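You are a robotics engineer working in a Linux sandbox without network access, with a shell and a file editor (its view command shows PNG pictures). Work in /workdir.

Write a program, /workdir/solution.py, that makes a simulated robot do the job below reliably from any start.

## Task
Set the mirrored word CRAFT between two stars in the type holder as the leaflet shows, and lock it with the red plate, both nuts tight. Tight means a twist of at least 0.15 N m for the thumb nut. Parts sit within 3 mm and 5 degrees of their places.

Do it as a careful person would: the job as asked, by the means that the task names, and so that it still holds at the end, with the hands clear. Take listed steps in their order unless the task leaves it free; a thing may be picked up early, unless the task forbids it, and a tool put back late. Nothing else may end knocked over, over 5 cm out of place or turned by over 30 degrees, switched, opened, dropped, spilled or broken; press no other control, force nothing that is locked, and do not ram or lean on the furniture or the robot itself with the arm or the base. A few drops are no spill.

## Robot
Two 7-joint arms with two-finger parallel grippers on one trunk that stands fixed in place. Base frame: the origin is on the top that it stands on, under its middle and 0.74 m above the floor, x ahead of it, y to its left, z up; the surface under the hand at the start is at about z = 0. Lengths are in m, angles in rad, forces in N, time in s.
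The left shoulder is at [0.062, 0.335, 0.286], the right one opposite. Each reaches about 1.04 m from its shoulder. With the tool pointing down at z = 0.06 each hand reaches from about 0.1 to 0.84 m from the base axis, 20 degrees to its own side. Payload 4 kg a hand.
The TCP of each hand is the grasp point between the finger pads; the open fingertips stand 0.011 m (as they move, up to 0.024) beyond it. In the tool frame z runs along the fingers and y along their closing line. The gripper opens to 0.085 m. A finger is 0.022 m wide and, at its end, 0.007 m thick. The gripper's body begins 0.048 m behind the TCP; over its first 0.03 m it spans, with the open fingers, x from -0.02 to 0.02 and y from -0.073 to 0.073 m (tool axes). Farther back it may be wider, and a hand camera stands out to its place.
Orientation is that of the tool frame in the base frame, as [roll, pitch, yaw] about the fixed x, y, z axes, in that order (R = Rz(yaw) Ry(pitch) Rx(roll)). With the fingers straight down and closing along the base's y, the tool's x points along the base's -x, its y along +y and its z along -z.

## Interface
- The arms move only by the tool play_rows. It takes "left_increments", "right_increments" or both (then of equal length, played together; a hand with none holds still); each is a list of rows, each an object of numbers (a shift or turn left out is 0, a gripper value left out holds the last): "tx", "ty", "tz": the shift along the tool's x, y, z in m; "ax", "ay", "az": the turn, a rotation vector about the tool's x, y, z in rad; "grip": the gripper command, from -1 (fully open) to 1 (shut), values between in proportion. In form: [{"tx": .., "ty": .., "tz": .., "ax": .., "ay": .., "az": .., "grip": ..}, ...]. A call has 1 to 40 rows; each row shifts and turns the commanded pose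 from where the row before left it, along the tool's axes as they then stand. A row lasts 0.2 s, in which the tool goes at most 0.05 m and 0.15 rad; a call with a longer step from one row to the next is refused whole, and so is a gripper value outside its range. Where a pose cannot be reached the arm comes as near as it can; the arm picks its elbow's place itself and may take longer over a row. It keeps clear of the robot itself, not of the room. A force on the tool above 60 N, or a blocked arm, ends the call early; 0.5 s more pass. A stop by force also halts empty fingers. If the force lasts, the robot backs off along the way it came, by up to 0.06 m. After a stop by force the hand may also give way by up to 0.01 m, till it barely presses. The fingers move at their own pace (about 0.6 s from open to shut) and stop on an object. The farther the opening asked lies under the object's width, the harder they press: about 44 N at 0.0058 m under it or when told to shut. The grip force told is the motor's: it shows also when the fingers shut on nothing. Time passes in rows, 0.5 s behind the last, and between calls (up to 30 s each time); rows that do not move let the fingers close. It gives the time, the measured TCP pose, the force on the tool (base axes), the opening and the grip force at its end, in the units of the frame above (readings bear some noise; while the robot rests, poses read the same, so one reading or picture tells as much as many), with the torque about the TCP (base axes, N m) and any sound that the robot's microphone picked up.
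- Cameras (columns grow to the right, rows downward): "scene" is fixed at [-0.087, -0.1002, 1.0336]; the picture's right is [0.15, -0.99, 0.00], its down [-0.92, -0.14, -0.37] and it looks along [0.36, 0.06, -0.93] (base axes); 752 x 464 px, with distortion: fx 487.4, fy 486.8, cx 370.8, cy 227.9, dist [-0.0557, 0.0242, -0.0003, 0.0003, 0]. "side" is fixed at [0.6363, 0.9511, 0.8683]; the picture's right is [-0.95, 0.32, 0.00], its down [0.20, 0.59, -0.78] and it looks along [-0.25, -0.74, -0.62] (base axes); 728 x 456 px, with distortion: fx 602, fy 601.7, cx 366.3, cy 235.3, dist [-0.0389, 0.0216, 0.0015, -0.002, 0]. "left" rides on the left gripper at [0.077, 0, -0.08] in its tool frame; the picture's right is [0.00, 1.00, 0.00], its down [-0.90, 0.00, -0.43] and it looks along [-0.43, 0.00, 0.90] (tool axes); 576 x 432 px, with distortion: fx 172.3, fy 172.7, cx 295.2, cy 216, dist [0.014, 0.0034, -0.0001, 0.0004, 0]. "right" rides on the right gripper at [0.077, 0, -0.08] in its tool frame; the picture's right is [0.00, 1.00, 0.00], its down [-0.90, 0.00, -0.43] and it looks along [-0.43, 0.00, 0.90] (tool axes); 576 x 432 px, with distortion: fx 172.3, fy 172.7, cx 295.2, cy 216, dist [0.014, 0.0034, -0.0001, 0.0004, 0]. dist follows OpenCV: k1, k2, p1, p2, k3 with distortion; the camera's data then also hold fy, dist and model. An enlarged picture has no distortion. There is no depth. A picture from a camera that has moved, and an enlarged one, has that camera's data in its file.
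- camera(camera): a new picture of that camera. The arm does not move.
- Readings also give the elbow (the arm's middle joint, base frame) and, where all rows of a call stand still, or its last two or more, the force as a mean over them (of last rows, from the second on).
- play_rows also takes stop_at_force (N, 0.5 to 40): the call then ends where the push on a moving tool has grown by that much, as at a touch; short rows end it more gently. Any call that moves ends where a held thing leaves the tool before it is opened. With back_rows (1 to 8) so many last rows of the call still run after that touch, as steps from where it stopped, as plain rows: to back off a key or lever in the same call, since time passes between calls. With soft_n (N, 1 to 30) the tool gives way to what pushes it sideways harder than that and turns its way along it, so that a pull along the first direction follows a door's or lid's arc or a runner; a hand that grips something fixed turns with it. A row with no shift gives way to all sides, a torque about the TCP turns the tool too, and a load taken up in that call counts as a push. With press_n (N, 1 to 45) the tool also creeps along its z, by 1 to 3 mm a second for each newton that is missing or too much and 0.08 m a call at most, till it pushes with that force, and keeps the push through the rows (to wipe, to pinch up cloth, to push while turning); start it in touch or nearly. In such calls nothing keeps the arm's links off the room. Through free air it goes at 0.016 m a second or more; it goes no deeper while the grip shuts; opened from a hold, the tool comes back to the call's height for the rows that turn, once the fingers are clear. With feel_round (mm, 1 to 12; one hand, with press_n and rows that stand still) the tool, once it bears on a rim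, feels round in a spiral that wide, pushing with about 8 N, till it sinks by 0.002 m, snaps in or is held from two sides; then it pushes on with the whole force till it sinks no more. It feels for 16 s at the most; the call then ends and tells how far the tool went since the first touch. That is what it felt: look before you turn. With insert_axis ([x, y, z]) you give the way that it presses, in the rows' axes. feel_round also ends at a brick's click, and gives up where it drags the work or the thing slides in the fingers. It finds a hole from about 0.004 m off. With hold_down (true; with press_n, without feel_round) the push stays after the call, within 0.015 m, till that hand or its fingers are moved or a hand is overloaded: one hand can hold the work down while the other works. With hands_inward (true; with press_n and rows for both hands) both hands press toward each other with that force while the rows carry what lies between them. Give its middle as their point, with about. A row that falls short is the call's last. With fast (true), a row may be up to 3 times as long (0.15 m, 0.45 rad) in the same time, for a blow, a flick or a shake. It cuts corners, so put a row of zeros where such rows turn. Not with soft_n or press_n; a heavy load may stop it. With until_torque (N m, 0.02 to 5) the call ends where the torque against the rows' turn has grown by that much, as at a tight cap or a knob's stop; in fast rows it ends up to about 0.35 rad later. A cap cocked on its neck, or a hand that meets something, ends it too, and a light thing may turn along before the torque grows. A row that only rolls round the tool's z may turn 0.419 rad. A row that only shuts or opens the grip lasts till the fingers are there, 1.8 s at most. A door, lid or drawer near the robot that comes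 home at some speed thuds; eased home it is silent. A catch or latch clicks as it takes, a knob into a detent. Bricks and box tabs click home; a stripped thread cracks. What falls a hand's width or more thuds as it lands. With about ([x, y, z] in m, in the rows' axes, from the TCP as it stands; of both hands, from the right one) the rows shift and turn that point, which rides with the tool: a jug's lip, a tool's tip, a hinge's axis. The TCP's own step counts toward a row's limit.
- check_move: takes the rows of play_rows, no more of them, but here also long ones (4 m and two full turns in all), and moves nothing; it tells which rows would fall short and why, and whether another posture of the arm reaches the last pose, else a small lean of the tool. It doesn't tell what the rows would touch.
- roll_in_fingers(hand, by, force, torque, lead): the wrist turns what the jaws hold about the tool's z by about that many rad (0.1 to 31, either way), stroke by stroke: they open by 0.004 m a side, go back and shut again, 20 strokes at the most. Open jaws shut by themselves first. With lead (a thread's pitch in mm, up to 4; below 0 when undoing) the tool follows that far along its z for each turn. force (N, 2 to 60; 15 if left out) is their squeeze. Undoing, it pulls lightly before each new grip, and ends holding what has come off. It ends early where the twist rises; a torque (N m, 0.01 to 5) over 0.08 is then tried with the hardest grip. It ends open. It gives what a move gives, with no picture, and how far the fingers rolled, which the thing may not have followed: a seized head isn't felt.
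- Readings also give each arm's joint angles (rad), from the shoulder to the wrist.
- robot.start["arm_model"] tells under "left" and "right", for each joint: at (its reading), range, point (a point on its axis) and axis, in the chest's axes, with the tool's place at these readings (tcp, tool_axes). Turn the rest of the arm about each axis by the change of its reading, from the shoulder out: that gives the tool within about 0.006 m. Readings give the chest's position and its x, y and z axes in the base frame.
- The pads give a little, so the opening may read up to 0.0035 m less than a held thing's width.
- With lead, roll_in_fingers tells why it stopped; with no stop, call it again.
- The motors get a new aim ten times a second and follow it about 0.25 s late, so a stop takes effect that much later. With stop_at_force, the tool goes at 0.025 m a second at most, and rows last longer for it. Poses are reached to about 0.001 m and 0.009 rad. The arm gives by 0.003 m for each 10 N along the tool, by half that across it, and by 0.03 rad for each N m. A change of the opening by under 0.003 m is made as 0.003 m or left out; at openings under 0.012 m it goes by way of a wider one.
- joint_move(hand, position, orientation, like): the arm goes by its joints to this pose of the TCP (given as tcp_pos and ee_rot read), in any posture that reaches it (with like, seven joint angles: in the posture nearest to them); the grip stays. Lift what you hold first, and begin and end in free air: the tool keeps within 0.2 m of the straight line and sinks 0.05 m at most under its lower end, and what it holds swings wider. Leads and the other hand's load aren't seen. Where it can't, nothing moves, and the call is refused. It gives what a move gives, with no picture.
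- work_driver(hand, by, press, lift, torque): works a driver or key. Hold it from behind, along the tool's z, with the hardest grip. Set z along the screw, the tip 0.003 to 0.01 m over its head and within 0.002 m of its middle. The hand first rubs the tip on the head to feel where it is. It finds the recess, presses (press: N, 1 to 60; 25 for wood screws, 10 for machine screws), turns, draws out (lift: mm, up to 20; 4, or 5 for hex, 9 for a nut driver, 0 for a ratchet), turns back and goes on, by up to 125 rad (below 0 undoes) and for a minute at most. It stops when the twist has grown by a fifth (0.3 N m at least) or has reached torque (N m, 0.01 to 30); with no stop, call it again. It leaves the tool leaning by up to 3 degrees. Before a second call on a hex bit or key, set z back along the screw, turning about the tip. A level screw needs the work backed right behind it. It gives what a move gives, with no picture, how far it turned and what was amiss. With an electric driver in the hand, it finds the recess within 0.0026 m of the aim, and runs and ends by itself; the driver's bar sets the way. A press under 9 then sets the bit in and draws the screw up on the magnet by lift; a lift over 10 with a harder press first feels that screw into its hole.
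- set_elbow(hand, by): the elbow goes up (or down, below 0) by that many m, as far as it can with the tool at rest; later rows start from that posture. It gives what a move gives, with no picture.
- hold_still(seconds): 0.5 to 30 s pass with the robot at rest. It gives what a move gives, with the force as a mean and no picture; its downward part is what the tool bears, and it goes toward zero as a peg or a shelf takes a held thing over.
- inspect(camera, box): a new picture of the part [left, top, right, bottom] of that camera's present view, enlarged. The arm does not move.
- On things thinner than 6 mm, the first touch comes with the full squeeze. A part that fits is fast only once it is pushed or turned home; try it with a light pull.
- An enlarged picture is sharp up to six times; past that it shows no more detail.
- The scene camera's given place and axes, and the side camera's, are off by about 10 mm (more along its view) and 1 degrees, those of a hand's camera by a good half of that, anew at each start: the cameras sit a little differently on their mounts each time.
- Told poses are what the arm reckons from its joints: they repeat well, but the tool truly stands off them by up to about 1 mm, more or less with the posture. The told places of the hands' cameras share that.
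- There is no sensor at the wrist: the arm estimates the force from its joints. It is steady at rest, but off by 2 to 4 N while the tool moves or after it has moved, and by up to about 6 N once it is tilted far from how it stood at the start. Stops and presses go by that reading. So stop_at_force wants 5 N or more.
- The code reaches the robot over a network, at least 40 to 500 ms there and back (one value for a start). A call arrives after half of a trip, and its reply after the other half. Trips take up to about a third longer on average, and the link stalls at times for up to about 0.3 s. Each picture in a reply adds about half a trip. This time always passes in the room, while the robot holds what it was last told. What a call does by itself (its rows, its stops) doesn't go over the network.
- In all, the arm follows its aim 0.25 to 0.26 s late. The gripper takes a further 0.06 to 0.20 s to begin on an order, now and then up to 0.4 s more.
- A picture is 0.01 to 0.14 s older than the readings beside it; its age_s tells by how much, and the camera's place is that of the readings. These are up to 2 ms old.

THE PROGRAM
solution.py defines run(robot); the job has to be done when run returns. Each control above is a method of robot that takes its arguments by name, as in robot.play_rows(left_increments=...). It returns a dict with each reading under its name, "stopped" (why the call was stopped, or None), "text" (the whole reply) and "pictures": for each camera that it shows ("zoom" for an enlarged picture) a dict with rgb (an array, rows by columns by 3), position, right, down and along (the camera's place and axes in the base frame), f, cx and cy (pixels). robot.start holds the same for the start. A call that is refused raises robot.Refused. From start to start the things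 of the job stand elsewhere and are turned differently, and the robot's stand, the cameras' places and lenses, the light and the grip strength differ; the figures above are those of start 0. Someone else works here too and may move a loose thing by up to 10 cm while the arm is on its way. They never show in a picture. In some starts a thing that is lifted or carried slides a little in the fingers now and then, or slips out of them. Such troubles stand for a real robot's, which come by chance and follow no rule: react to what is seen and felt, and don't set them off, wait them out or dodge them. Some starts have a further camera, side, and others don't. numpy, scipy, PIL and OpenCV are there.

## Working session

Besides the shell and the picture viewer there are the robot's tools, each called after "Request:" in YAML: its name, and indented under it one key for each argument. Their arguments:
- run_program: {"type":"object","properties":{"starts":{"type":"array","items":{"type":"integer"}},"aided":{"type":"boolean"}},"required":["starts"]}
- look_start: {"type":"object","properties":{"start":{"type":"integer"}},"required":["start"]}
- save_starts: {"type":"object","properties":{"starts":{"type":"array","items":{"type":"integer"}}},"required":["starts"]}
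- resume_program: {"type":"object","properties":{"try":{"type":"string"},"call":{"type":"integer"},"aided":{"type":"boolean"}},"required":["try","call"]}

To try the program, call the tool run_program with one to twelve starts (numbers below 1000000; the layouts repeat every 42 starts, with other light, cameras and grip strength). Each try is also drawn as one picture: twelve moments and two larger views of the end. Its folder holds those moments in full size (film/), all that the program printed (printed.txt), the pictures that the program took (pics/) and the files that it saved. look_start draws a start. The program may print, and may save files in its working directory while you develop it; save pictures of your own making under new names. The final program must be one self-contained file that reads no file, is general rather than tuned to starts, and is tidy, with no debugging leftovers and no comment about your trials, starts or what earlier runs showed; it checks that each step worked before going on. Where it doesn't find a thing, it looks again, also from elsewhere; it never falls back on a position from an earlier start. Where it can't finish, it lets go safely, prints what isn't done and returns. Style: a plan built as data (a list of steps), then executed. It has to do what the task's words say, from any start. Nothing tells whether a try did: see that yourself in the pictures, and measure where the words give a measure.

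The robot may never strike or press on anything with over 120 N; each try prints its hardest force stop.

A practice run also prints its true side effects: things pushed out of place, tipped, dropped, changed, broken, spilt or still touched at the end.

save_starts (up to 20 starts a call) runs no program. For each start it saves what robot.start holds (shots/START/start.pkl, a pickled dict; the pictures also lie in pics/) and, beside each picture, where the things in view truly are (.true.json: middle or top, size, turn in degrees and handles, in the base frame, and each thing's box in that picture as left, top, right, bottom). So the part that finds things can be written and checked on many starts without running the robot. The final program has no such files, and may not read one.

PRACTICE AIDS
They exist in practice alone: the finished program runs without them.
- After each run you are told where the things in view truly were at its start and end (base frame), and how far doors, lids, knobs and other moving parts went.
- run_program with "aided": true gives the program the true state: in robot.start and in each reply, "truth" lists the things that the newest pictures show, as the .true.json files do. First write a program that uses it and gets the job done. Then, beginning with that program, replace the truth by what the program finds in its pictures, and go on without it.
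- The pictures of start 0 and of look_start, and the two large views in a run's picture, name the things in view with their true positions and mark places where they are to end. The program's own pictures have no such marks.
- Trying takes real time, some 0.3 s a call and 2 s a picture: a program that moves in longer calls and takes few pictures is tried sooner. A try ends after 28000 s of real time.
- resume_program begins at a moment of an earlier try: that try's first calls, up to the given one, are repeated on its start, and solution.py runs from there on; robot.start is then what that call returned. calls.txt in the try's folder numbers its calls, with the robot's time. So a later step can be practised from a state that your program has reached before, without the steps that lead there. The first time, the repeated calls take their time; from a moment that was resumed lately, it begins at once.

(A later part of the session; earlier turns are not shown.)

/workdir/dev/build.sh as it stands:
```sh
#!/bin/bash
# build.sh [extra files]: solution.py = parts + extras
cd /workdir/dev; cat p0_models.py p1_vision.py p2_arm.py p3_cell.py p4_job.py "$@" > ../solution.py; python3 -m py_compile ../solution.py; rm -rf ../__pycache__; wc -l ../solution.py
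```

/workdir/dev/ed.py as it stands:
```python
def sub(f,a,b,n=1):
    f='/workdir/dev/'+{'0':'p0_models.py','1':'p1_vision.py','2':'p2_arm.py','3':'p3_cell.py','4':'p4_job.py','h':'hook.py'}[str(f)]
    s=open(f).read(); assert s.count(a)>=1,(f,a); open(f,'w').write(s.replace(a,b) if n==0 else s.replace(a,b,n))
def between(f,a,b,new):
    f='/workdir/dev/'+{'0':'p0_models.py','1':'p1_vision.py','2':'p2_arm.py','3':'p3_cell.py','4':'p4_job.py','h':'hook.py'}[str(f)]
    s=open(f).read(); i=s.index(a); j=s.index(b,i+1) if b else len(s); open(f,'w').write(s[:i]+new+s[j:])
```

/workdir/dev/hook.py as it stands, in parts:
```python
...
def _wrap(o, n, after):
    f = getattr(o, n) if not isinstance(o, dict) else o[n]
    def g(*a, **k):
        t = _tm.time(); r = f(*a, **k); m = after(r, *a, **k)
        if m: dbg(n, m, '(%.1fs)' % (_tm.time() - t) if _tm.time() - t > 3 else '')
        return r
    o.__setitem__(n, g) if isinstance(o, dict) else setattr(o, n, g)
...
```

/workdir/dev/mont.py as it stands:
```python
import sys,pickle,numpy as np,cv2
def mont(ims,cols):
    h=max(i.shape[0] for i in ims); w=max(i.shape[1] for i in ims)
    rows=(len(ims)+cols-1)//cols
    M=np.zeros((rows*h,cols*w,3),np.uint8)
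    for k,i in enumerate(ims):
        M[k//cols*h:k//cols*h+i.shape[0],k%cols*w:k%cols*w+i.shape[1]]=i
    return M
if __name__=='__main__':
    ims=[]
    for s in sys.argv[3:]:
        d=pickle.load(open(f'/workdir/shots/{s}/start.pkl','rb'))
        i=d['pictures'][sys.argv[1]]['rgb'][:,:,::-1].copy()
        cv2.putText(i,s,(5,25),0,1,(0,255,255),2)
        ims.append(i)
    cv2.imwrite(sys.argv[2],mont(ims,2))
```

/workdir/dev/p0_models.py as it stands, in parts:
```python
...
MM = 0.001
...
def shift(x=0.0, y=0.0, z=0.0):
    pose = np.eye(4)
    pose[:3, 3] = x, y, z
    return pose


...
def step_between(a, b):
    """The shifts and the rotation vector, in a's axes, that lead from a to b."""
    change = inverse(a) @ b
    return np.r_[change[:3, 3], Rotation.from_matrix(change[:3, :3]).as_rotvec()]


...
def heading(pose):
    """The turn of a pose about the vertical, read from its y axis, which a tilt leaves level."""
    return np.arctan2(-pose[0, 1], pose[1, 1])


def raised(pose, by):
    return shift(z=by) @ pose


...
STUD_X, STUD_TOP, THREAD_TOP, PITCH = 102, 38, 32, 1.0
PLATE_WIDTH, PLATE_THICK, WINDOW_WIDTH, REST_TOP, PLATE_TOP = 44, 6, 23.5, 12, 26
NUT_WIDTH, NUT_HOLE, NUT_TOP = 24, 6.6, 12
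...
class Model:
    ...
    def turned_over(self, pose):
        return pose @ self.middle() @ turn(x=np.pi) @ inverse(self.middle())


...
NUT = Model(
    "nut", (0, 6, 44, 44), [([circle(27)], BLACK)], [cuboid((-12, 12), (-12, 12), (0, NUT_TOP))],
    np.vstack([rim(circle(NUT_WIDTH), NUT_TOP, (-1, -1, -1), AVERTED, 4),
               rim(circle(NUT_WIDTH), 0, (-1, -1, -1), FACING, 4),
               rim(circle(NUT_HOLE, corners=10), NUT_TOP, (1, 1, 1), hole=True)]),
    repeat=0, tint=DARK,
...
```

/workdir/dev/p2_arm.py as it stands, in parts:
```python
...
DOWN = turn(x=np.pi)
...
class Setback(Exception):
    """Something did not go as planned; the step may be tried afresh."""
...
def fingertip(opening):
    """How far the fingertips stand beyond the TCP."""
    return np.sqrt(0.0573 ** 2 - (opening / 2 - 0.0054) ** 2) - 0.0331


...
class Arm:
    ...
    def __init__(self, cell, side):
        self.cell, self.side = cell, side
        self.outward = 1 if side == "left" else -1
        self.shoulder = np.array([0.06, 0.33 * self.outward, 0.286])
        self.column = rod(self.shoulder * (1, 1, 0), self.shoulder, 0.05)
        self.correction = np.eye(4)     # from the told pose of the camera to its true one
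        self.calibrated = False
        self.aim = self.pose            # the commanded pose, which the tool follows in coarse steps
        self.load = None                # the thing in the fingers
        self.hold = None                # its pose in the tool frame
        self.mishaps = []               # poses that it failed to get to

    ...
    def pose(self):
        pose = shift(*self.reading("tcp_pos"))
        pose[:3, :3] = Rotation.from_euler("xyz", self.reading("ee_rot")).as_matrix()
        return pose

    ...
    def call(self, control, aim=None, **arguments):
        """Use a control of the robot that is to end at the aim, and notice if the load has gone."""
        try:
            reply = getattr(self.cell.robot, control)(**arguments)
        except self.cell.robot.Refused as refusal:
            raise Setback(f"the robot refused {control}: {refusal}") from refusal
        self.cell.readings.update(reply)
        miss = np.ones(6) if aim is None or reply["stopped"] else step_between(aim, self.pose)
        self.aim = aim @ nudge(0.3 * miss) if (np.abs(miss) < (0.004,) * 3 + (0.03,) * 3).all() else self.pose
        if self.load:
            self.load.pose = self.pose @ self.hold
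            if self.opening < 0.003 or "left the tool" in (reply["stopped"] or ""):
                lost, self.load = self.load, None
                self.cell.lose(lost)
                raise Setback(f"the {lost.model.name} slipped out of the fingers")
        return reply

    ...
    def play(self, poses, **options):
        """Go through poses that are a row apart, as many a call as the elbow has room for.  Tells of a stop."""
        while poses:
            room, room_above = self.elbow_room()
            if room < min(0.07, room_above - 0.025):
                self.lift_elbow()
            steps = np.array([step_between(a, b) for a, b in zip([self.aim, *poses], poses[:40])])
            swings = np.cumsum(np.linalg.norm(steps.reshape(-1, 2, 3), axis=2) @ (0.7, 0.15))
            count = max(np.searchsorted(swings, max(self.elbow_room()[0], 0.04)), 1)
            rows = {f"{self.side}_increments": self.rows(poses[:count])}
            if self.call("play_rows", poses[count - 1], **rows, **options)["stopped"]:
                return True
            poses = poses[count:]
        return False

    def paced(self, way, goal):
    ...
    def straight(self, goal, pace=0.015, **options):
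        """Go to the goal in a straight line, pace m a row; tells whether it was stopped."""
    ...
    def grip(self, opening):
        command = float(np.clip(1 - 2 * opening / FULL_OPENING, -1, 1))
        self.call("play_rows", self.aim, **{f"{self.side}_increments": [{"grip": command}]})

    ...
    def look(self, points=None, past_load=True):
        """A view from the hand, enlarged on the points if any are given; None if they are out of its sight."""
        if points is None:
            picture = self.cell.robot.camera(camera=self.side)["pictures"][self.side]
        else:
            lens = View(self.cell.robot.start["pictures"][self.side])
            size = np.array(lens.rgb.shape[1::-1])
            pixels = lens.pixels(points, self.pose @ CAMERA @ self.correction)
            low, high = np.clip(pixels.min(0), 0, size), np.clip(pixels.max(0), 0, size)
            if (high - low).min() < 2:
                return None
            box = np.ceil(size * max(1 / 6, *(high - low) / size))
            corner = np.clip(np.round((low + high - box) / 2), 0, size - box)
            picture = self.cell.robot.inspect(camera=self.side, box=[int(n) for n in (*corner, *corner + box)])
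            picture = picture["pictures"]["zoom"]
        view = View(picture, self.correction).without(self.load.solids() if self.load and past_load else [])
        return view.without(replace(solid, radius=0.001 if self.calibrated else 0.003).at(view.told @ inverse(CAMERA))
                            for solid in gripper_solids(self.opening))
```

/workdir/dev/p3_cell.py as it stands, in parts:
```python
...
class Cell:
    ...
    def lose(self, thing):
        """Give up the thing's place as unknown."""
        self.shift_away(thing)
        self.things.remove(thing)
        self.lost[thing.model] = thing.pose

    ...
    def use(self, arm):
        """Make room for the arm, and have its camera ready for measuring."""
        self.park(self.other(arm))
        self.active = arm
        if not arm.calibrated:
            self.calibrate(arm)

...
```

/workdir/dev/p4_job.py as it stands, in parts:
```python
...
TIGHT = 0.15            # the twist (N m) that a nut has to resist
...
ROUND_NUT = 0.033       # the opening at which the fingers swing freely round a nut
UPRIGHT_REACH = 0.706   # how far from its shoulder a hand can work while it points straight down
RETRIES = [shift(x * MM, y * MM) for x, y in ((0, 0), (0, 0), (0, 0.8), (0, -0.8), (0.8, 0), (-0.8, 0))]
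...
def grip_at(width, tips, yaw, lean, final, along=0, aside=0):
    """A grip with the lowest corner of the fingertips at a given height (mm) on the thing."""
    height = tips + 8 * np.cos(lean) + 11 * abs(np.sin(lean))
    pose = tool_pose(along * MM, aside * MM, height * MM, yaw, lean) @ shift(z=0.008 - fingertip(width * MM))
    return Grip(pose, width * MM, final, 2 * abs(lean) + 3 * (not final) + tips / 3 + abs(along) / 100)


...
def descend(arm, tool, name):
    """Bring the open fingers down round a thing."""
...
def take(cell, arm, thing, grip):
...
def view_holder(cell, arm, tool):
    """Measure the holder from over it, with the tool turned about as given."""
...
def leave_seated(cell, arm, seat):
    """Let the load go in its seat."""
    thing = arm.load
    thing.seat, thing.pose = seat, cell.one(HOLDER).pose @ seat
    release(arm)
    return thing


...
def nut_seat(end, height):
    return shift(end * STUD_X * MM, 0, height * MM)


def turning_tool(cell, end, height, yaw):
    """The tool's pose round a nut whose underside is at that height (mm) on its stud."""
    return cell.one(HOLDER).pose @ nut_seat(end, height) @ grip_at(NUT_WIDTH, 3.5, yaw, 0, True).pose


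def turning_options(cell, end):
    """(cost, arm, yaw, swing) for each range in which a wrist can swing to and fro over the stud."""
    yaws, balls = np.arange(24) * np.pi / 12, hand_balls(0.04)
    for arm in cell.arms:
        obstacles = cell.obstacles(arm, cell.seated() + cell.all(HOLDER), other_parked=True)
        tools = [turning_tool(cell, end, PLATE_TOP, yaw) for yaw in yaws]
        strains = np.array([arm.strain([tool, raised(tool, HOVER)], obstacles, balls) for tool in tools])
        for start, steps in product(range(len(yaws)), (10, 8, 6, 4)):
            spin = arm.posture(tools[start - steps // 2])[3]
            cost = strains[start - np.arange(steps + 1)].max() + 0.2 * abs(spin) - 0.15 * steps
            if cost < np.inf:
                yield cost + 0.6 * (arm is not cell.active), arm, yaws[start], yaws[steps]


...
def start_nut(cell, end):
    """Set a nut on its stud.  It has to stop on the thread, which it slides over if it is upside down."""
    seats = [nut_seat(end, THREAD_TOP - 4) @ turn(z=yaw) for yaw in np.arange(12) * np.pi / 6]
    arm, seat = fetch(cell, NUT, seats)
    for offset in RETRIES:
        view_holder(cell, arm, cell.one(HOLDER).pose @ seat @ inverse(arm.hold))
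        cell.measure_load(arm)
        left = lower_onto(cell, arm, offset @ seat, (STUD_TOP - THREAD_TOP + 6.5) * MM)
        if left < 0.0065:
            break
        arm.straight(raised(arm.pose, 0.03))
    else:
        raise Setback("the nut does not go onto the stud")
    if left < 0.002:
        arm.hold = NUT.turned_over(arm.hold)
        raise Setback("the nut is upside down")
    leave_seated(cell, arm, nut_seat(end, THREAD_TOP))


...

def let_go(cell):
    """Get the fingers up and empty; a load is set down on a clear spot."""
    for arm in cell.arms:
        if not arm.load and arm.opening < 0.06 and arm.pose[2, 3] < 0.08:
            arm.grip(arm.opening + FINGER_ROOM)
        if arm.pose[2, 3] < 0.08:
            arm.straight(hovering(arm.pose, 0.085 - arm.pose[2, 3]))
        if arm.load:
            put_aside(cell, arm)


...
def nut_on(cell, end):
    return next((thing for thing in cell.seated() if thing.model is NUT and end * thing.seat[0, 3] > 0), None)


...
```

```bash
cd /workdir; ls v | tail -30
```

```text
a.png
a.txt
b.png
b.txt
m1.png
t3a.txt
t3b.txt
```

```bash
cd /workdir; cat dev/p1_vision.py
```

```text
# ---------------------------------------------------------------- seeing

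class View:
    """A picture with the pose of its camera."""

    def __init__(self, picture, correction=np.eye(4)):
        told = shift(*picture["position"])
        axes = np.array([picture["right"], picture["down"], picture["along"]]).T
        told[:3, :3] = Rotation.from_matrix(axes).as_matrix()
        self.told, self.pose = told, told @ correction
        self.focus = np.array([picture["f"], picture.get("fy", picture["f"])])
        self.centre = np.array([picture["cx"], picture["cy"]])
        self.lens = picture.get("dist", np.zeros(5))
        self.rgb = np.array(picture["rgb"], np.float32)
        green, blue = self.rgb[..., 1], self.rgb[..., 2]
        blue[(green > 245) & (green - blue > 48)] = 120     # gold that glare has bleached gets its colour back
        self.clear = np.ones(self.rgb.shape[:2], np.uint8)

    def without(self, solids):
        """The same view with what these solids hide left out of account."""
        view = copy(self)
        view.clear = self.clear.copy()
        for corners in (solid.corners() for solid in solids):
            if self.depth(corners).min() > 0.004:
                cv2.fillConvexPoly(view.clear, cv2.convexHull(self.pixels(corners).astype(np.int32)), 0)
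        return view

    def within(self, inside):
        """The same view, but only where it shows places on the table that pass the test."""
        view = copy(self)
        view.clear = self.clear * inside(self.ground(np.dstack(np.indices(self.clear.shape)[::-1]), 0))
        return view

    def rays(self, pixels):
        flat = (pixels - self.centre) / self.focus
        rays = np.concatenate([flat, np.ones_like(flat[..., :1])], -1) @ self.pose[:3, :3].T
        return rays / np.linalg.norm(rays, axis=-1, keepdims=True)

    def ground(self, pixels, height):
        """The points at that height which the pixels show."""
        rays = self.rays(pixels)
        return self.pose[:3, 3] + rays * (self.pose[2, 3] - height) / np.maximum(-rays[..., 2:], 0.001)

    def depth(self, points):
        return (points - self.pose[:3, 3]) @ self.pose[:3, 2]

    def pixels(self, points, pose=None):
        pose = self.pose if pose is None else pose
        local = (points - pose[:3, 3]) @ pose[:3, :3]
        flat = local[..., :2] / np.maximum(local[..., 2:], 0.001)
        square = np.minimum((flat * flat).sum(-1, keepdims=True), 5.0)
        return flat * (1 + square * (self.lens[0] + square * self.lens[1])) * self.focus + self.centre

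    def read(self, image, pixels):
        """The image's values at a grid of pixels, and which of them are in plain view."""
        pixels = np.clip(pixels, -9, 9999).astype(np.float32)
        values = cv2.remap(image, pixels, None, cv2.INTER_LINEAR, borderMode=cv2.BORDER_REPLICATE)
        return values, cv2.remap(self.clear, pixels, None, cv2.INTER_NEAREST) > 0

    def shows(self, points):
        """Which of the points are in plain view."""
        return self.read(self.rgb, self.pixels(np.atleast_2d(points))[None])[1][0]

    def paleness(self, points):
        """How far from brown the picture is at these points."""
        red, _, blue = self.read(self.rgb, self.pixels(points)[None])[0][0].T
        return np.mean(blue / (red + 1))

    def tinted(self, model, explained=()):
        """How surely each pixel has the model's colour, from -1 to 1, but at most 0 on the explained solids."""
        votes = np.clip(cv2.GaussianBlur(tones(self.rgb, model.tint[:3]), (0, 0), 0.7) + model.tint[3], -1, 1)
        votes[(self.rgb.max(2) > 245) & (model.tint is BRASSY)] = 0      # glare bleaches the gold
        return np.minimum(votes * self.clear, self.without(explained).clear)

    def smoothed(self, model, size, point):
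        """The picture's tones with no detail finer than the given size at that point."""
        pixels = size * self.focus[0] / np.linalg.norm(point - self.pose[:3, 3])
        return cv2.GaussianBlur(tones(self.rgb, model.mix), (0, 0), max(0.4 * pixels, 0.3))


def tones(rgb, mix):
    """Mixtures of the colours on a log scale, so that exposure and colour cast only add a constant."""
    return np.log(np.asarray(rgb, np.float32) + 15) @ np.float32(mix).T


def pattern(model, cell):
    """The model's look in tones, on a grid of the given cell size."""
    middle, _, length, width = model.window
    size = np.round(np.array([length, width]) * MM / cell).astype(int)
    canvas = np.full((size[1] * 4, size[0] * 4, 3), TABLE, np.uint8)
    for outlines, colour in model.paint:
        lines = [(np.array(line) - (middle, 0)) * 4 * MM / cell + size * 2 - 0.5 for line in outlines]
        cv2.fillPoly(canvas, [np.round(line * 16).astype(np.int32) for line in lines], colour, cv2.LINE_AA, 4)
    blurred = cv2.GaussianBlur(tones(canvas, model.mix), (0, 0), 1.5)
    look = cv2.resize(blurred, tuple(size), interpolation=cv2.INTER_AREA)
    return look - look.mean((0, 1))


def likeness(view, image, model, look, pose, reach, cell):
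    """How like the model the picture is (at most 1) when it is shifted from the pose by up to reach.

    Gives a grid of scores and the grid of the places that they are for.
    """
    middle = pose @ shift(model.window[0] * MM, 0, model.window[1] * MM)
    plane = middle @ turn(x=model.slope)
    counts = look.shape[1::-1] + 2 * np.ceil(np.ones(2) * reach / cell).astype(int)
    along, across = ((np.arange(n) - (n - 1) / 2) * cell for n in counts)
    grid = plane[:3, 3] + along[None, :, None] * plane[:3, 0] + across[:, None, None] * plane[:3, 1]
    patch, seen = view.read(image, view.pixels(grid))
    seen = seen.astype(np.float32)
    patch = (patch - patch.mean((0, 1))) * seen[..., None]
    rows, columns = look.shape[:2]

    def window_sums(values):
        table = cv2.integral(values, sdepth=cv2.CV_64F)
        return table[rows:, columns:] - table[rows:, :-columns] - table[:-rows, columns:] + table[:-rows, :-columns]

    def weighed_by(weights):
        return cv2.matchTemplate(seen, np.ascontiguousarray(weights), cv2.TM_CCORR)

    count = np.maximum(window_sums(seen), 1)
    patch_sum, look_sum = window_sums(patch), np.dstack([weighed_by(look[..., k]) for k in range(3)])
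    common = cv2.matchTemplate(patch, look, cv2.TM_CCORR) - (patch_sum * look_sum).sum(-1) / count
    patch_spread = window_sums((patch * patch).sum(-1)) - (patch_sum * patch_sum).sum(-1) / count
    look_spread = weighed_by((look * look).sum(-1)) - (look_sum * look_sum).sum(-1) / count
    scores = 2 * common / (patch_spread + np.maximum(look_spread, 0.7 * (look * look).sum()))
    scores *= np.minimum(count / (0.8 * rows * columns), 1)
    places = (grid[:len(scores), :scores.shape[1]] + grid[rows - 1:, columns - 1:]) / 2
    if model.slope:
        rays = places - view.pose[:3, 3]
        places = places + rays * (middle[2, 3] - places[..., 2:]) / np.minimum(rays[..., 2:], -0.001)
    return scores, places - middle[:3, 3] + pose[:3, 3]


def best_match(view, model, poses, reach, cell):
    """The score and the pose that suit the picture best when the model is shifted from any of the poses."""
    image, look = view.smoothed(model, cell, poses[len(poses) // 2][:3, 3]), pattern(model, cell)
    best = (-1.0, poses[0])
    for pose in poses:
        scores, places = likeness(view, image, model, look, pose, reach, cell)
        top = np.unravel_index(scores.argmax(), scores.shape)
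        if scores[top] > best[0]:
            best = (scores[top], shift(*places[top] - pose[:3, 3]) @ pose)
    return best


def turned(pose, span, step):
    """The pose turned about its z in steps, over the given span in all."""
    count = max(1, round(span / step))
    return [pose @ turn(z=(k - count // 2) * step) for k in range(count)]


def search(view, model, guess, reach, cell, span=None):
    """Match in a coarse and a fine pass; span limits the turns that are tried round that of the guess."""
    step = min(np.radians(10), 6 * cell / (model.window[2] * MM))
    _, pose = best_match(view, model, turned(guess, span or model.repeat, step), reach, cell)
    return best_match(view, model, turned(pose, 1.75 * step if model.repeat else 0, step / 4), 3 * cell, cell / 2)


def spots(view, model, middle, reach, least):
    """The poses of all the places that look like a small round model, the best first."""
    cell = 0.003
    image = view.smoothed(model, cell, middle[:3, 3])
    scores, places = likeness(view, image, model, pattern(model, cell), middle, reach, cell)
    peaks = (scores >= cv2.dilate(scores, np.ones((13, 13), np.uint8))) & (scores > least)
    return [shift(*place) for place in places[peaks][np.argsort(-scores[peaks])]]


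@dataclass
class Marks:
    """Where pieces of a model's edges were seen in a view."""
    view: View
    sought: np.ndarray      # the pieces that should have shown
    found: np.ndarray       # those that did
    pixels: np.ndarray
    normals: np.ndarray     # in the picture, scaled from pixels to m, and shorter where the edge is in doubt

    def misses(self, pose, camera=None):
        return ((self.view.pixels(carry(pose, self.found[:, :3]), camera) - self.pixels) * self.normals).sum(1)


def find_edges(view, edges, pose, span):
    """Seek each visible piece of edge within span of where the pose puts it."""
    middles, halves, outward = np.hsplit(moved(edges, pose)[:, :9], 3)
    facing = ((view.pose[:3, 3] - middles) * outward).sum(1)
    starts, ends = view.pixels(middles - halves), view.pixels(middles + halves)
    centres, lines = (starts + ends) / 2, ends - starts
    normals = lines[:, ::-1] * (-1, 1) / np.maximum(np.linalg.norm(lines, axis=1, keepdims=True), 1e-6)
    normals *= np.sign(((view.pixels(middles + outward * MM) - centres) * normals).sum(1, keepdims=True))
    scale = view.focus[0] / np.maximum(view.depth(middles), 0.01)
    offsets = np.linspace(-1, 1, 41)
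    extent = np.maximum(span * scale, 3.0)
    outlines = centres + normals * (edges[:, 13] * scale)[:, None]
    grid = (outlines[:, None, None] + lines[:, None, None] * np.linspace(-0.5, 0.5, 15)[None, None, :, None]
            + (normals * extent[:, None])[:, None, None] * offsets[None, :, None, None])
    colours, seen = view.read(cv2.GaussianBlur(view.rgb, (0, 0), 0.9), grid.reshape(len(edges), -1, 2))
    sought = seen.all(1) & (facing * edges[:, 12] >= 0)
    profiles = colours.reshape(len(edges), len(offsets), -1, 3).mean(2)
    fall = -np.gradient(profiles, axis=1) / (extent[:, None, None] * (offsets[1] - offsets[0]))
    any_contrast = np.hypot(fall.mean(2), 2 * (fall[..., 0] - fall[..., 2]))
    strength = np.where(edges[:, 9:12].any(1)[:, None], (fall * edges[:, None, 9:12]).sum(2), any_contrast)
    peaks = (strength[:, 1:-1] >= strength[:, :-2]) & (strength[:, 1:-1] > strength[:, 2:])
    merit = np.where(peaks, strength[:, 1:-1] * (1 - 0.5 * offsets[1:-1] ** 2), 0)
    rows, top = np.arange(len(edges)), merit.argmax(1) + 1
    before, peak, after = (strength[rows, top + k] for k in (-1, 0, 1))
    between = (after - before) / np.maximum(4 * peak - 2 * before - 2 * after, 1e-6)
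    offset = offsets[top] + (offsets[1] - offsets[0]) * between
    good = sought & (merit.max(1) > max(0.8, 0.12 * np.median(merit.max(1))))
    pixels = centres + normals * (offset * extent)[:, None]
    scale *= np.hypot(1, edges[:, 14] * facing / np.linalg.norm(view.pose[:3, 3] - middles, axis=1) / 0.0001)
    return Marks(view, edges[sought], edges[good], pixels[good], (normals / scale[:, None])[good])


def least_misses(misses, spread, tolerance, change):
    """Robust least squares: improve the change, of about the given spread, that is to make the misses vanish."""
    slopes = np.array([(misses(change + probe * 0.01) - misses(change - probe * 0.01)) * 50
                       for probe in np.diag(spread)]).T
    scaled = change / np.maximum(spread, 1e-9)
    for _ in range(8):
        errors = misses(scaled * spread)
        weighted = slopes.T / (tolerance ** 2 + errors ** 2)
        scaled -= np.linalg.solve(weighted @ slopes + np.eye(len(spread)), weighted @ errors + scaled)
    return scaled * spread


def agreement(marks, misses):
    """The share of the edges that lie within a pixel, or 0.3 mm, of where they should: the lesser of x and y."""
    close = [m.found[np.abs(miss) < np.maximum(np.linalg.norm(m.normals, axis=1), 0.0003)]
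             for m, miss in zip(marks, misses)]
    agreeing, sought = ((np.vstack(pieces)[:, 6:8] ** 2).sum(0) for pieces in (close, [m.sought for m in marks]))
    return min(agreeing / np.maximum(sought, 5))


def fit(views, edges, pose, spread, span=0.002):
    """Refine a pose by its edges.  Gives the pose, the share of the edges that agree, and the marks."""
    prior, change = pose, np.zeros(6)
    for span in (span, span / 2, 0.0006):
        marks = [find_edges(view, edges, pose, span) for view in views]
        change = least_misses(lambda step: np.concatenate([m.misses(prior @ nudge(step)) for m in marks]),
                              np.array(spread), span / 4, change)
        pose = prior @ nudge(change)
    return pose, agreement(marks, [m.misses(pose) for m in marks]), marks


def patches(view, model, explained):
    """The places of the patches that have the model's colour and about its size."""
    _, _, stats, centres = cv2.connectedComponentsWithStats(np.uint8(view.tinted(model, explained) > 0.7))
    points = view.ground(centres[1:], 0.015)
    areas = stats[1:, cv2.CC_STAT_AREA] * (view.depth(points) / view.focus[0] / model.radius()) ** 2
    return [shift(*point[:2]) for point in points[(areas > 0.12) & (areas < 8)]]


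def crossings(poses, solid, eyes, rays):
    """How far along each ray it enters and leaves the solid, for each pose; the other way round where it misses."""
    poses = np.float32(poses @ solid.pose)
    axes = poses[:, :3, :3].transpose(0, 2, 1)
    slopes = 1 / (axes @ rays + 1e-12)
    middles, spans = axes @ (poses[:, :3, 3:] - eyes) * slopes, np.float32(solid.half)[:, None] * np.abs(slopes)
    return (middles - spans).max(1), (middles + spans).min(1)


def sightlines(view, model, place, explained):
    """Eyes, rays and votes, a column each, for pixels on and round what has the model's colour near the place."""
    votes = view.tinted(model, explained)
    scale = view.focus[0] / view.depth(place[:3, 3])
    offsets = np.dstack(np.indices(votes.shape)[::-1]) - view.pixels(raised(place, 0.015)[:3, 3])
    core = np.uint8((votes > 0.7) & (np.linalg.norm(offsets, axis=2) < (1.5 * model.radius() + 0.02) * scale))
    core = cv2.morphologyEx(core, cv2.MORPH_OPEN, np.ones((int(0.002 * scale) + 1,) * 2, np.uint8))
    chosen = np.argwhere((cv2.distanceTransform(1 - core, cv2.DIST_L2, 3) < 0.008 * scale) & (votes != 0))
    chosen = np.random.default_rng(0).permutation(chosen)[:500]
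    eyes = np.tile(view.pose[:3, 3], (len(chosen), 1))
    return np.float32(np.c_[eyes, view.rays(chosen[:, ::-1]), votes[tuple(chosen.T)]]).T


def meeting_point(lines, guess):
    """The point nearest to lines, each given by a point and a direction; the guess settles what they leave open."""
    across = [np.eye(3) - np.outer(line[3:], line[3:]) / (line[3:] @ line[3:]) for line in lines]
    pull = sum(a @ line[:3] for a, line in zip(across, lines))
    return np.linalg.solve(sum(across) + 0.1 * np.eye(3), pull + 0.1 * guess)


def fit_silhouette(views, model, place, explained, solids):
    """The pose, however tilted, in which the model best covers its colour in the views, and how well (at most 1).

    The solids are what is known to be round it: they hide it, and it cannot reach into them.
    """
    bundles = [sightlines(view, model, place, explained) for view in views]
    eyes, rays, (votes,) = np.vsplit(np.hstack(bundles), (3, 6))
    if (votes > 0.7).sum() < 100:
        return place, 0.0
    ends = np.full(len(votes), 9, np.float32)
    for solid in solids:
        (enter,), (leave,) = crossings(np.eye(4)[None], solid, eyes, rays)
        ends = np.where(enter < leave, np.minimum(ends, enter), ends)
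    shape = [solid.at(inverse(model.middle())) for solid in model.shape()]
    corners = np.vstack([solid.corners() for solid in shape])

    def merit(poses, blur):
        chords = np.max([np.minimum(leave, ends) - enter
                         for enter, leave in (crossings(poses, solid, eyes, rays) for solid in shape)], axis=0)
        points = corners @ poses[:, :3, :3].transpose(0, 2, 1) + poses[:, None, :3, 3]
        sunk = np.max([-solid.distance(points) - 0.001 for solid in solids], axis=0).clip(0).mean(1)
        return np.clip(0.5 + chords / np.float32(blur), 0, 1) @ votes / votes.clip(0).sum() - 100 * sunk

    def anneal(poses, rounds, size):
        """The poses, each improved by random steps of about that size, the best first."""
        merits = merit(poses, 2 * size + 0.002)
        for _ in range(rounds):
            steps = random.normal(size=(len(poses), 6)) * random.uniform(0, 1.5 * size, (len(poses), 1))
            changes = np.tile(np.eye(4), (len(poses), 1, 1))
            changes[:, :3, 3] = steps[:, :3]
            changes[:, :3, :3] = Rotation.from_rotvec(steps[:, 3:] / levers).as_matrix()
            tried = merit(poses @ changes, 2 * size + 0.002)
            poses, merits = np.where((tried > merits)[:, None, None], poses @ changes, poses), np.maximum(tried, merits)
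        return poses[np.argsort(-merits)]

    random, half = np.random.default_rng(0), model.solids[0].half
    levers = np.sqrt(half @ half - half ** 2) / 1.5
    lines = [bundle[:6, bundle[6] > 0.7].mean(1) for bundle in bundles if bundle[6].max(initial=0) > 0.7]
    middle = meeting_point(lines, raised(place, 0.015)[:3, 3])
    poses = np.array([pose @ side for pose in turned(shift(*middle), np.pi / 2, np.pi / 12) for side in CUBE_TURNS])
    poses = anneal(anneal(poses, 16, 0.004)[:48], 40, 0.002)
    for _ in range(2):      # a box looks much alike however it is turned over, so each way is tried
        poses = anneal(np.vstack([poses[:8], poses[0] @ CUBE_TURNS]), 60, 0.0012)
    pose = anneal(poses[:6], 80, 0.0004)[0]
    score = merit(pose[None], 0.003)[0]
    if not model.repeat:
        pose = pose @ turn(z=np.arctan2(pose[2, 1], pose[2, 0]))
    return pose @ inverse(model.middle()), score
```

```bash
cd /workdir; ls runs | head -20; ls runs/001*/pics runs/002*/pics | head -60; ls pics | head
```

```text
002_start1
005_start0
006_start0
007_start0
008_start0
009_start0
010_start0
011_start0
012_start0
013_start0
014_start0
015_start0
016_start0
017_start0
018_start0
019_start0
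020_start0
021_start0
022_start1
022_start2
runs/002_start1/pics:
000_left.json
000_left.png
000_right.json
000_right.png
000_scene.json
000_scene.png
000_side.json
000_side.pngls: cannot access 'runs/001*/pics': No such file or directory
```

```bash
cd /workdir; for d in runs/00[5-9]* runs/01[0-2]*; do echo $d $(ls $d/pics | grep png | tr '\n' ' ' | cut -c1-300); done; cat dev/e1.py | head -40
```

```text
runs/005_start0 000_left.png 000_right.png 000_scene.png 000_side.png 001_zoom.png 002_zoom.png 003_zoom.png 004_zoom.png 005_zoom.png 006_zoom.png 007_zoom.png 008_zoom.png 009_zoom.png 010_zoom.png 011_zoom.png 012_left.png
runs/006_start0 000_left.png 000_right.png 000_scene.png 000_side.png 027_left.png 029_zoom.png 032_zoom.png 034_zoom.png 036_zoom.png 039_zoom.png 041_zoom.png 044_zoom.png 046_zoom.png 049_zoom.png 051_zoom.png 053_zoom.png 054_left.png
runs/007_start0 000_left.png 000_right.png 000_scene.png 000_side.png 006_zoom.png 008_zoom.png 011_zoom.png 013_zoom.png 015_zoom.png 018_zoom.png 020_zoom.png 022_zoom.png 025_zoom.png 027_zoom.png 029_zoom.png 032_zoom.png 034_zoom.png 036_zoom.png 039_zoom.png 041_zoom.png 045_zoom.png 047_zoom.png 050_zoom.png
runs/008_start0 000_left.png 000_right.png 000_scene.png 000_side.png 002_zoom.png 007_zoom.png 011_zoom.png 014_zoom.png 015_zoom.png 019_zoom.png 020_zoom.png 023_zoom.png 024_zoom.png 028_zoom.png 029_zoom.png 032_zoom.png 033_zoom.png 037_zoom.png 038_zoom.png 050_zoom.png 073_scene.png
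runs/009_start0 000_left.png 000_right.png 000_scene.png 000_side.png 006_left.png 007_zoom.png 010_left.png 011_zoom.png 015_left.png 017_left.png 018_side.png 019_scene.png 020_zoom.png 025_zoom.png 027_zoom.png 029_zoom.png 031_zoom.png 034_zoom.png 036_zoom.png 038_zoom.png 040_zoom.png 042_zoom.png 045_zoom.pn
runs/010_start0 000_left.png 000_right.png 000_scene.png 000_side.png
runs/011_start0 000_left.png 000_right.png 000_scene.png 000_side.png 009_left.png 010_zoom.png 011_zoom.png 012_zoom.png 013_zoom.png 014_zoom.png 016_zoom.png 017_zoom.png 018_zoom.png 019_zoom.png 020_zoom.png 021_zoom.png 028_right.png 029_zoom.png 035_left.png 041_right.png 042_zoom.png 049_left.png 055_right.
runs/012_start0 000_left.png 000_right.png 000_scene.png 000_side.png 003_scene.png 004_side.png 005_left.png 006_right.png 013_left.png 014_zoom.png 015_zoom.png 016_zoom.png 018_zoom.png 019_zoom.png 020_zoom.png 021_zoom.png 022_zoom.png 023_zoom.png 024_zoom.png 026_zoom.png 032_right.png 033_zoom.png 035_zoom.
def run(robot):
    x=X(robot); h='left'; D=np.radians
    x.move(h,[0.36,0.03,0.33],down(D(180)))
    print(x.last['text'])
    x.move(h,[0.36,0.03,0.15],down(D(180)))
    print('zero rows'); 
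    for i in range(2): x.move(h,*x.cmd[h])
    for d in ([0.0003,0,0],[0.0003,0,0],[0.0003,0,0],[-0.0003,0,0],[-0.0003,0,0],[-0.0003,0,0],[0,0.001,0],[0,0.001,0],[0,-0.001,0],[0,-0.001,0],[0,0,0.001],[0,0,0.001],[0,0,-0.001],[0,0,-0.001],[0.005,0,0],[-0.005,0,0],[0,0.005,0],[0,-0.005,0]):
        x.move(h,x.cmd[h][0]+d,x.cmd[h][1],still=1)
    x.shot(h,tag='full')
    A=np.array([0.336,0.032,0.028])
    for yaw,tilt,roll,dz,off in ((180,0,0,0.12,0.04),(180,0,0,0.04,0.02),(225,0,0,0.04,0.02),(270,0,0,0.04,0.02),(315,0,0,0.04,0.02),(360,0,0,0.04,0.02),(360,0,0,0.04,0.06),(300,20,0,0.04,0.02),(300,-20,0,0.04,0.02),(300,0,20,0.04,0.02),(300,0,-20,0.04,0.02)):
        R=down(D(yaw),D(tilt),D(roll))
        x.move(h,A-R@[off,0,dz],R,still=1)
        x.aim(h,A,tag='A')
    x.shot(h,tag='full')
    x.save()
```

```bash
cd /workdir; cat dev/m.py | head -30; python3 dev/m.py v/a.png 3 runs/005_start0/pics/00[1-9]_zoom.png
```

```text
import sys,cv2
sys.path.insert(0,'/workdir/dev')
from mont import mont
out=sys.argv[1]; cols=int(sys.argv[2])
cv2.imwrite(out,mont([cv2.imread(p) for p in sys.argv[3:]],cols))
```

View /workdir/v/a.png

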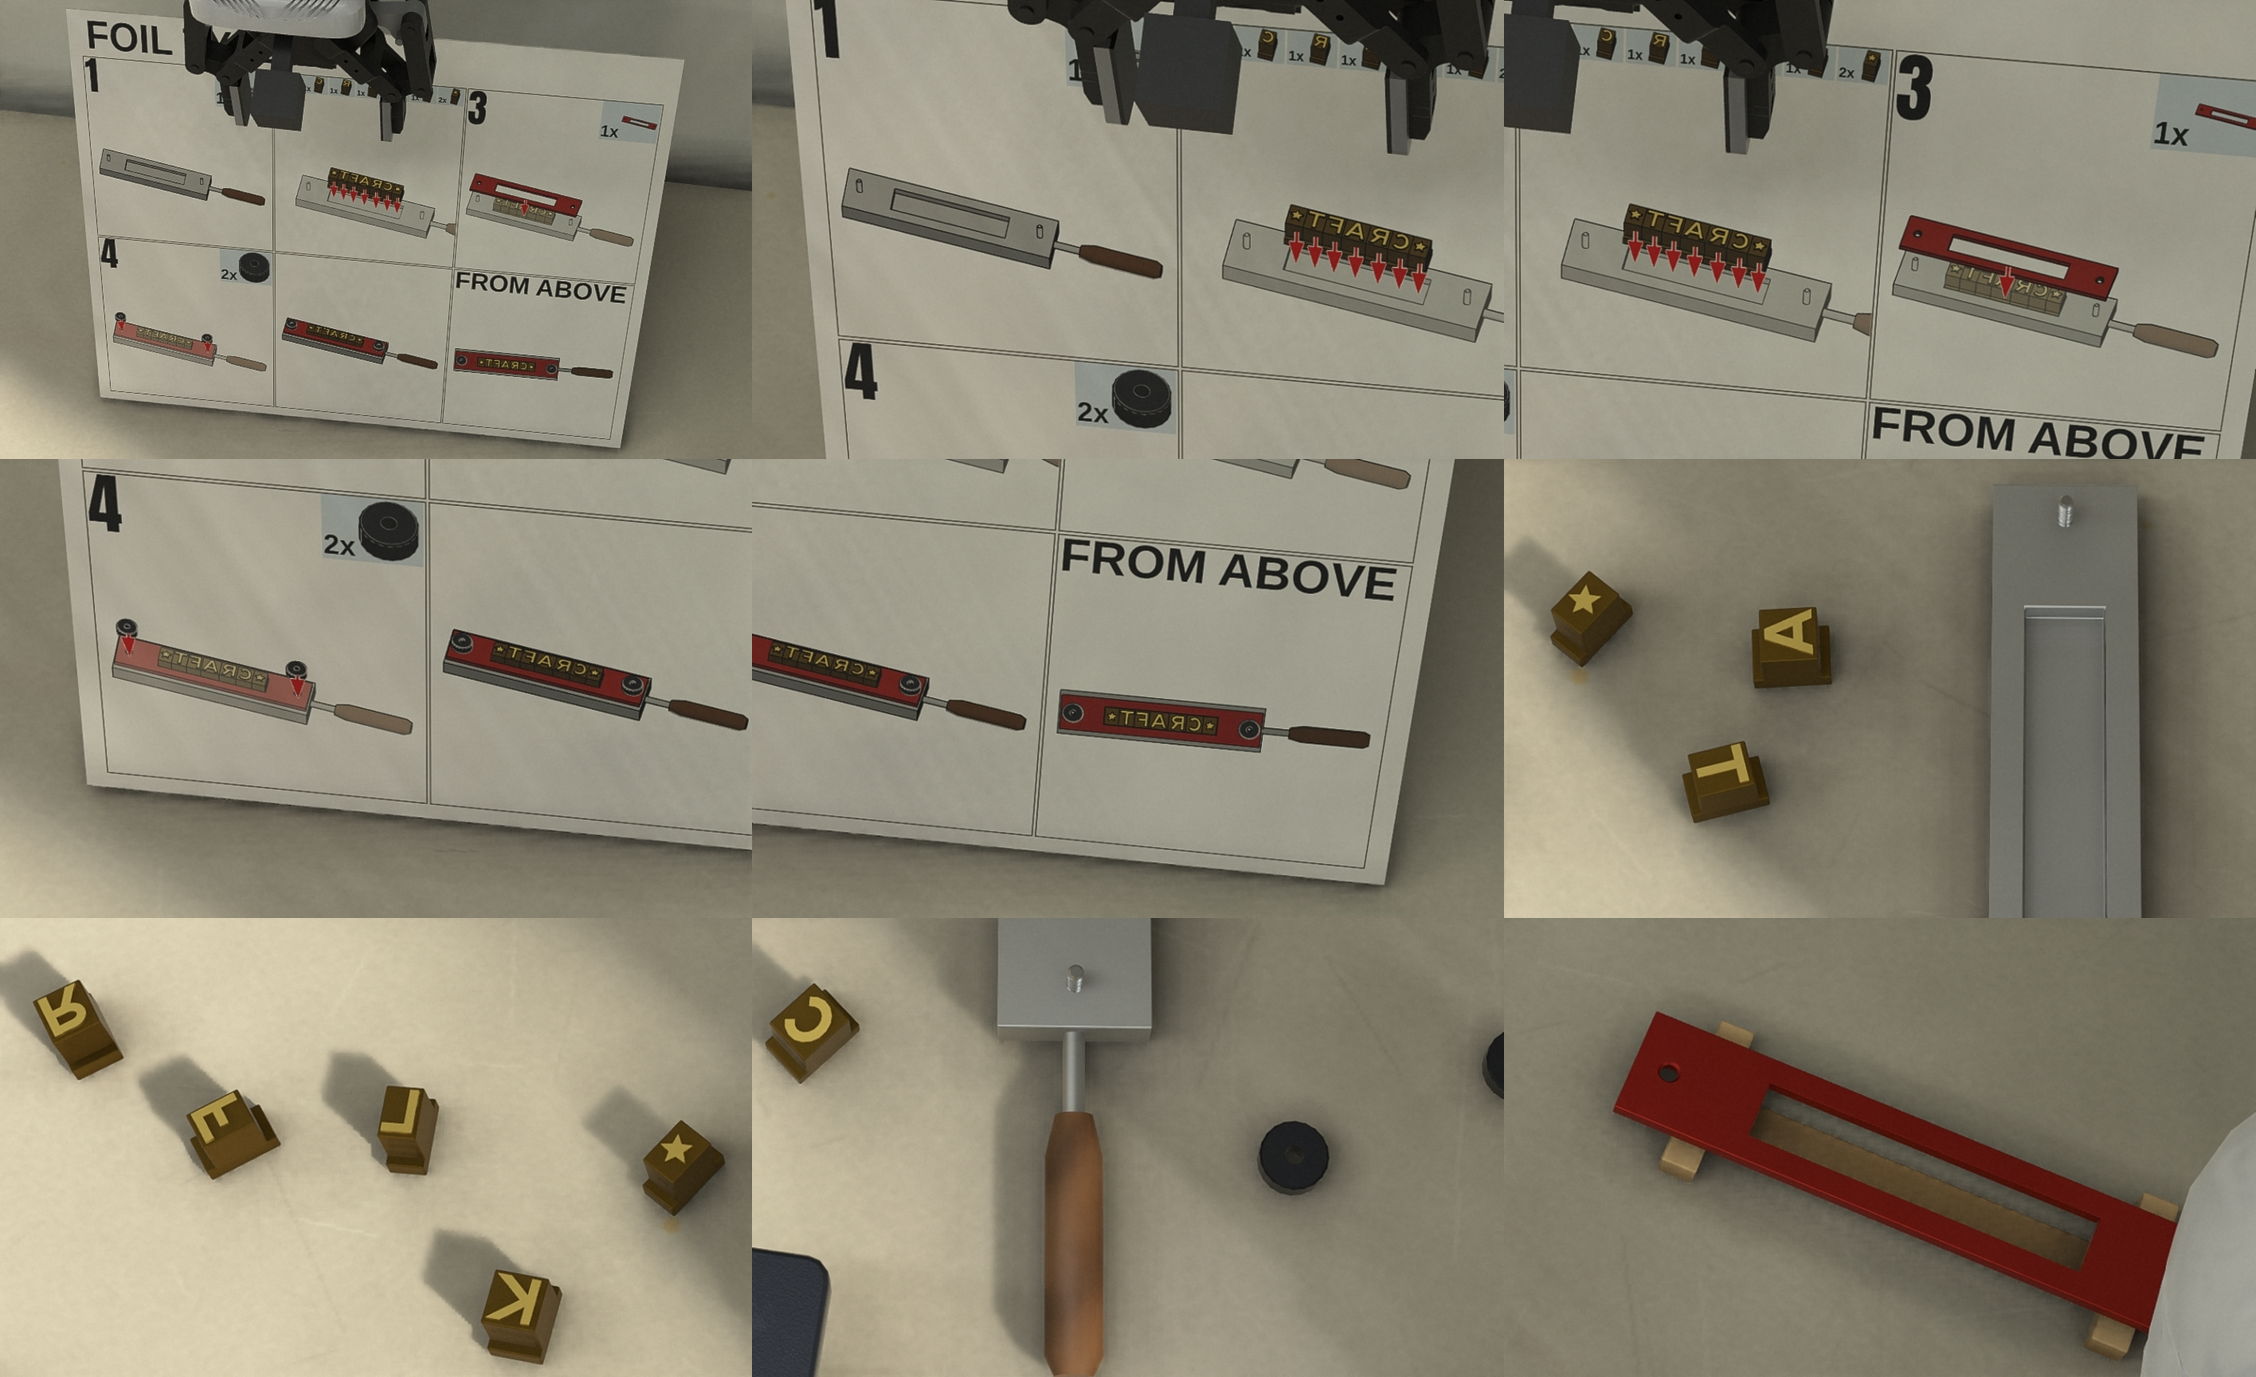

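```bash
cd /workdir/dev; python3 - <<'EOF'
from ed import *
# 1: play gives the reason of a stop
sub(2,'''as many a call as the elbow has room for.  Tells of a stop."""''','''as many a call as the elbow has room for.  Tells what stopped it."""''')
sub(2,'''            if self.call("play_rows", poses[count - 1], **rows, **options)["stopped"]:
                return True
            poses = poses[count:]
        return False
''','''            if stopped := self.call("play_rows", poses[count - 1], **rows, **options)["stopped"]:
                return stopped
            poses = poses[count:]
        return None
''')
# 3: rest before a picture
sub(2,'''        self.aim = self.pose            # the commanded pose, which the tool follows in coarse steps
''','''        self.aim = self.pose            # the commanded pose, which the tool follows in coarse steps
        self.at_rest = True             # whether it has stopped creeping after its last move
''')
sub(2,'''        self.cell.readings.update(reply)
''','''        self.cell.readings.update(reply)
        self.at_rest = control == "hold_still"
''')
sub(2,'''        if points is None:
            picture = self.cell.robot.camera''','''        if not self.at_rest:
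            self.call("hold_still", self.aim, seconds=0.5)
        if points is None:
            picture = self.cell.robot.camera''')
# 2: feel the nut
sub(4,'''def turning_options(cell, end):''','''def feel_nut(arm):
    """Touch the top of the nut on the stud under the hand with the fingertips; gives its underside's height (mm)."""
    def tips_at(height):
        return raised(arm.aim, height * MM + fingertip(ON_NUT) - arm.aim[2, 3])

    arm.straight(tips_at(THREAD_TOP + NUT_TOP + 7))
    arm.grip(ON_NUT)
    arm.straight(tips_at(PLATE_TOP + NUT_TOP - 5), 0.002, stop_at_force=6)
    top = arm.pose[2, 3] - fingertip(arm.opening)
    arm.straight(raised(arm.aim, 0.04))
    return top / MM - NUT_TOP


def turning_options(cell, end):''')
sub(4,'''UPRIGHT_REACH = 0.706''','''ON_NUT = 0.012          # ... and that at which they meet its top on both sides of the stud
UPRIGHT_REACH = 0.706''')
between(4,'''    if left < 0.002:
        arm.hold = NUT.turned_over''','''def let_go(cell)''','''    nut = leave_seated(cell, arm, nut_seat(end, THREAD_TOP))
    if left < 0.0025 and feel_nut(arm) < (THREAD_TOP + PLATE_TOP) / 2:
        nut.seat, nut.pose = None, shift(*nut.pose[:2, 3], PLATE_TOP * MM)
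        arm.grip(ROUND_NUT)
        take(cell, arm, nut, grip_at(NUT_WIDTH, 3, heading(arm.pose @ DOWN), 0, True))
        arm.hold = NUT.turned_over(arm.hold)
        raise Setback("the nut is upside down")


def tighten_nut(cell, end):
    """Run the nut down with a light grip till it resists, then turn it with the full squeeze till the fingers slip."""
    nut = nut_on(cell, end)
    _, arm, yaw, swing = min(turning_options(cell, end), key=first, default=[None] * 4)
    if arm is None:
        raise Setback("there is no room to turn the nut")

    def tool(angle, drop=0.0):
        return turning_tool(cell, end, nut.seat[2, 3] / MM - drop, yaw - angle)

    def swung():
        return step_between(tool(0), arm.pose)[5]

    def swing_wrist(stop, pitch=0.0):
        start = swung()
        angles = np.linspace(start, stop, int(abs(stop - start) / 0.35) + 2)
        stopped = arm.play([tool(angle, pitch * (angle - start) / (2 * np.pi)) for angle in angles])
        if stopped and "left the tool" not in stopped:      # a light grip may lose touch with the nut
            raise Setback("the wrist is hindered from turning the nut")
        nut.seat = raised(nut.seat, pitch * (start - swung()) / (2 * np.pi) * MM)

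    cell.use(arm)
    arm.grip(ROUND_NUT)
    view_holder(cell, arm, tool(0))
    if nut.seat[2, 3] >= THREAD_TOP * MM and not nut.in_sight:
        cell.lose(nut)
        raise Setback("the nut is not on its stud")
    descend(arm, tool(0), "nut")
    for _ in range(int(60 / swing)):
        if nut.seat[2, 3] < (PLATE_TOP + 0.3) * MM:
            break
        arm.grip((NUT_WIDTH - 1.8) * MM)
        if arm.opening < (NUT_WIDTH - 1.3) * MM:
            raise Setback("the nut is not between the fingers")
        swing_wrist(swing, PITCH)
        arm.grip(ROUND_NUT)
        swing_wrist(0)
    for _ in range(int(25 / swing)):
        reply = arm.call("roll_in_fingers", hand=arm.side, by=swing - 0.2, torque=TIGHT, lead=PITCH)
        swing_wrist(0)
        if "torque asked" in (reply["stopped"] or ""):
            break
    else:
        raise Setback("the nut does not get tight")
    arm.grip(0)
    arm.straight(tool(1))
    arm.grip(ROUND_NUT)
    if (underside := feel_nut(arm)) > PLATE_TOP + 2:
        nut.seat[2, 3] = underside * MM
        raise Setback("the nut is stuck above the plate")
    nut.tight = True


''')
EOF
cat >> hook.py <<'EOF'
_wrap(_G, 'feel_nut', lambda r, a: '%.2f' % r)
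EOF
./build.sh hook.py; awk 'length>120{print FILENAME": "FNR}' p?_*.py; sed -n '/^def start_nut/,/^def tighten_nut/p' p4_job.py
```

```text
2271 ../solution.py
def start_nut(cell, end):
    """Set a nut on its stud.  It has to stop on the thread, which it slides over if it is upside down."""
    seats = [nut_seat(end, THREAD_TOP - 4) @ turn(z=yaw) for yaw in np.arange(12) * np.pi / 6]
    arm, seat = fetch(cell, NUT, seats)
    for offset in RETRIES:
        view_holder(cell, arm, cell.one(HOLDER).pose @ seat @ inverse(arm.hold))
        cell.measure_load(arm)
        left = lower_onto(cell, arm, offset @ seat, (STUD_TOP - THREAD_TOP + 6.5) * MM)
        if left < 0.0065:
            break
        arm.straight(raised(arm.pose, 0.03))
    else:
        raise Setback("the nut does not go onto the stud")
    nut = leave_seated(cell, arm, nut_seat(end, THREAD_TOP))
    if left < 0.0025 and feel_nut(arm) < (THREAD_TOP + PLATE_TOP) / 2:
        nut.seat, nut.pose = None, shift(*nut.pose[:2, 3], PLATE_TOP * MM)
        arm.grip(ROUND_NUT)
        take(cell, arm, nut, grip_at(NUT_WIDTH, 3, heading(arm.pose @ DOWN), 0, True))
        arm.hold = NUT.turned_over(arm.hold)
        raise Setback("the nut is upside down")


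def tighten_nut(cell, end):
```

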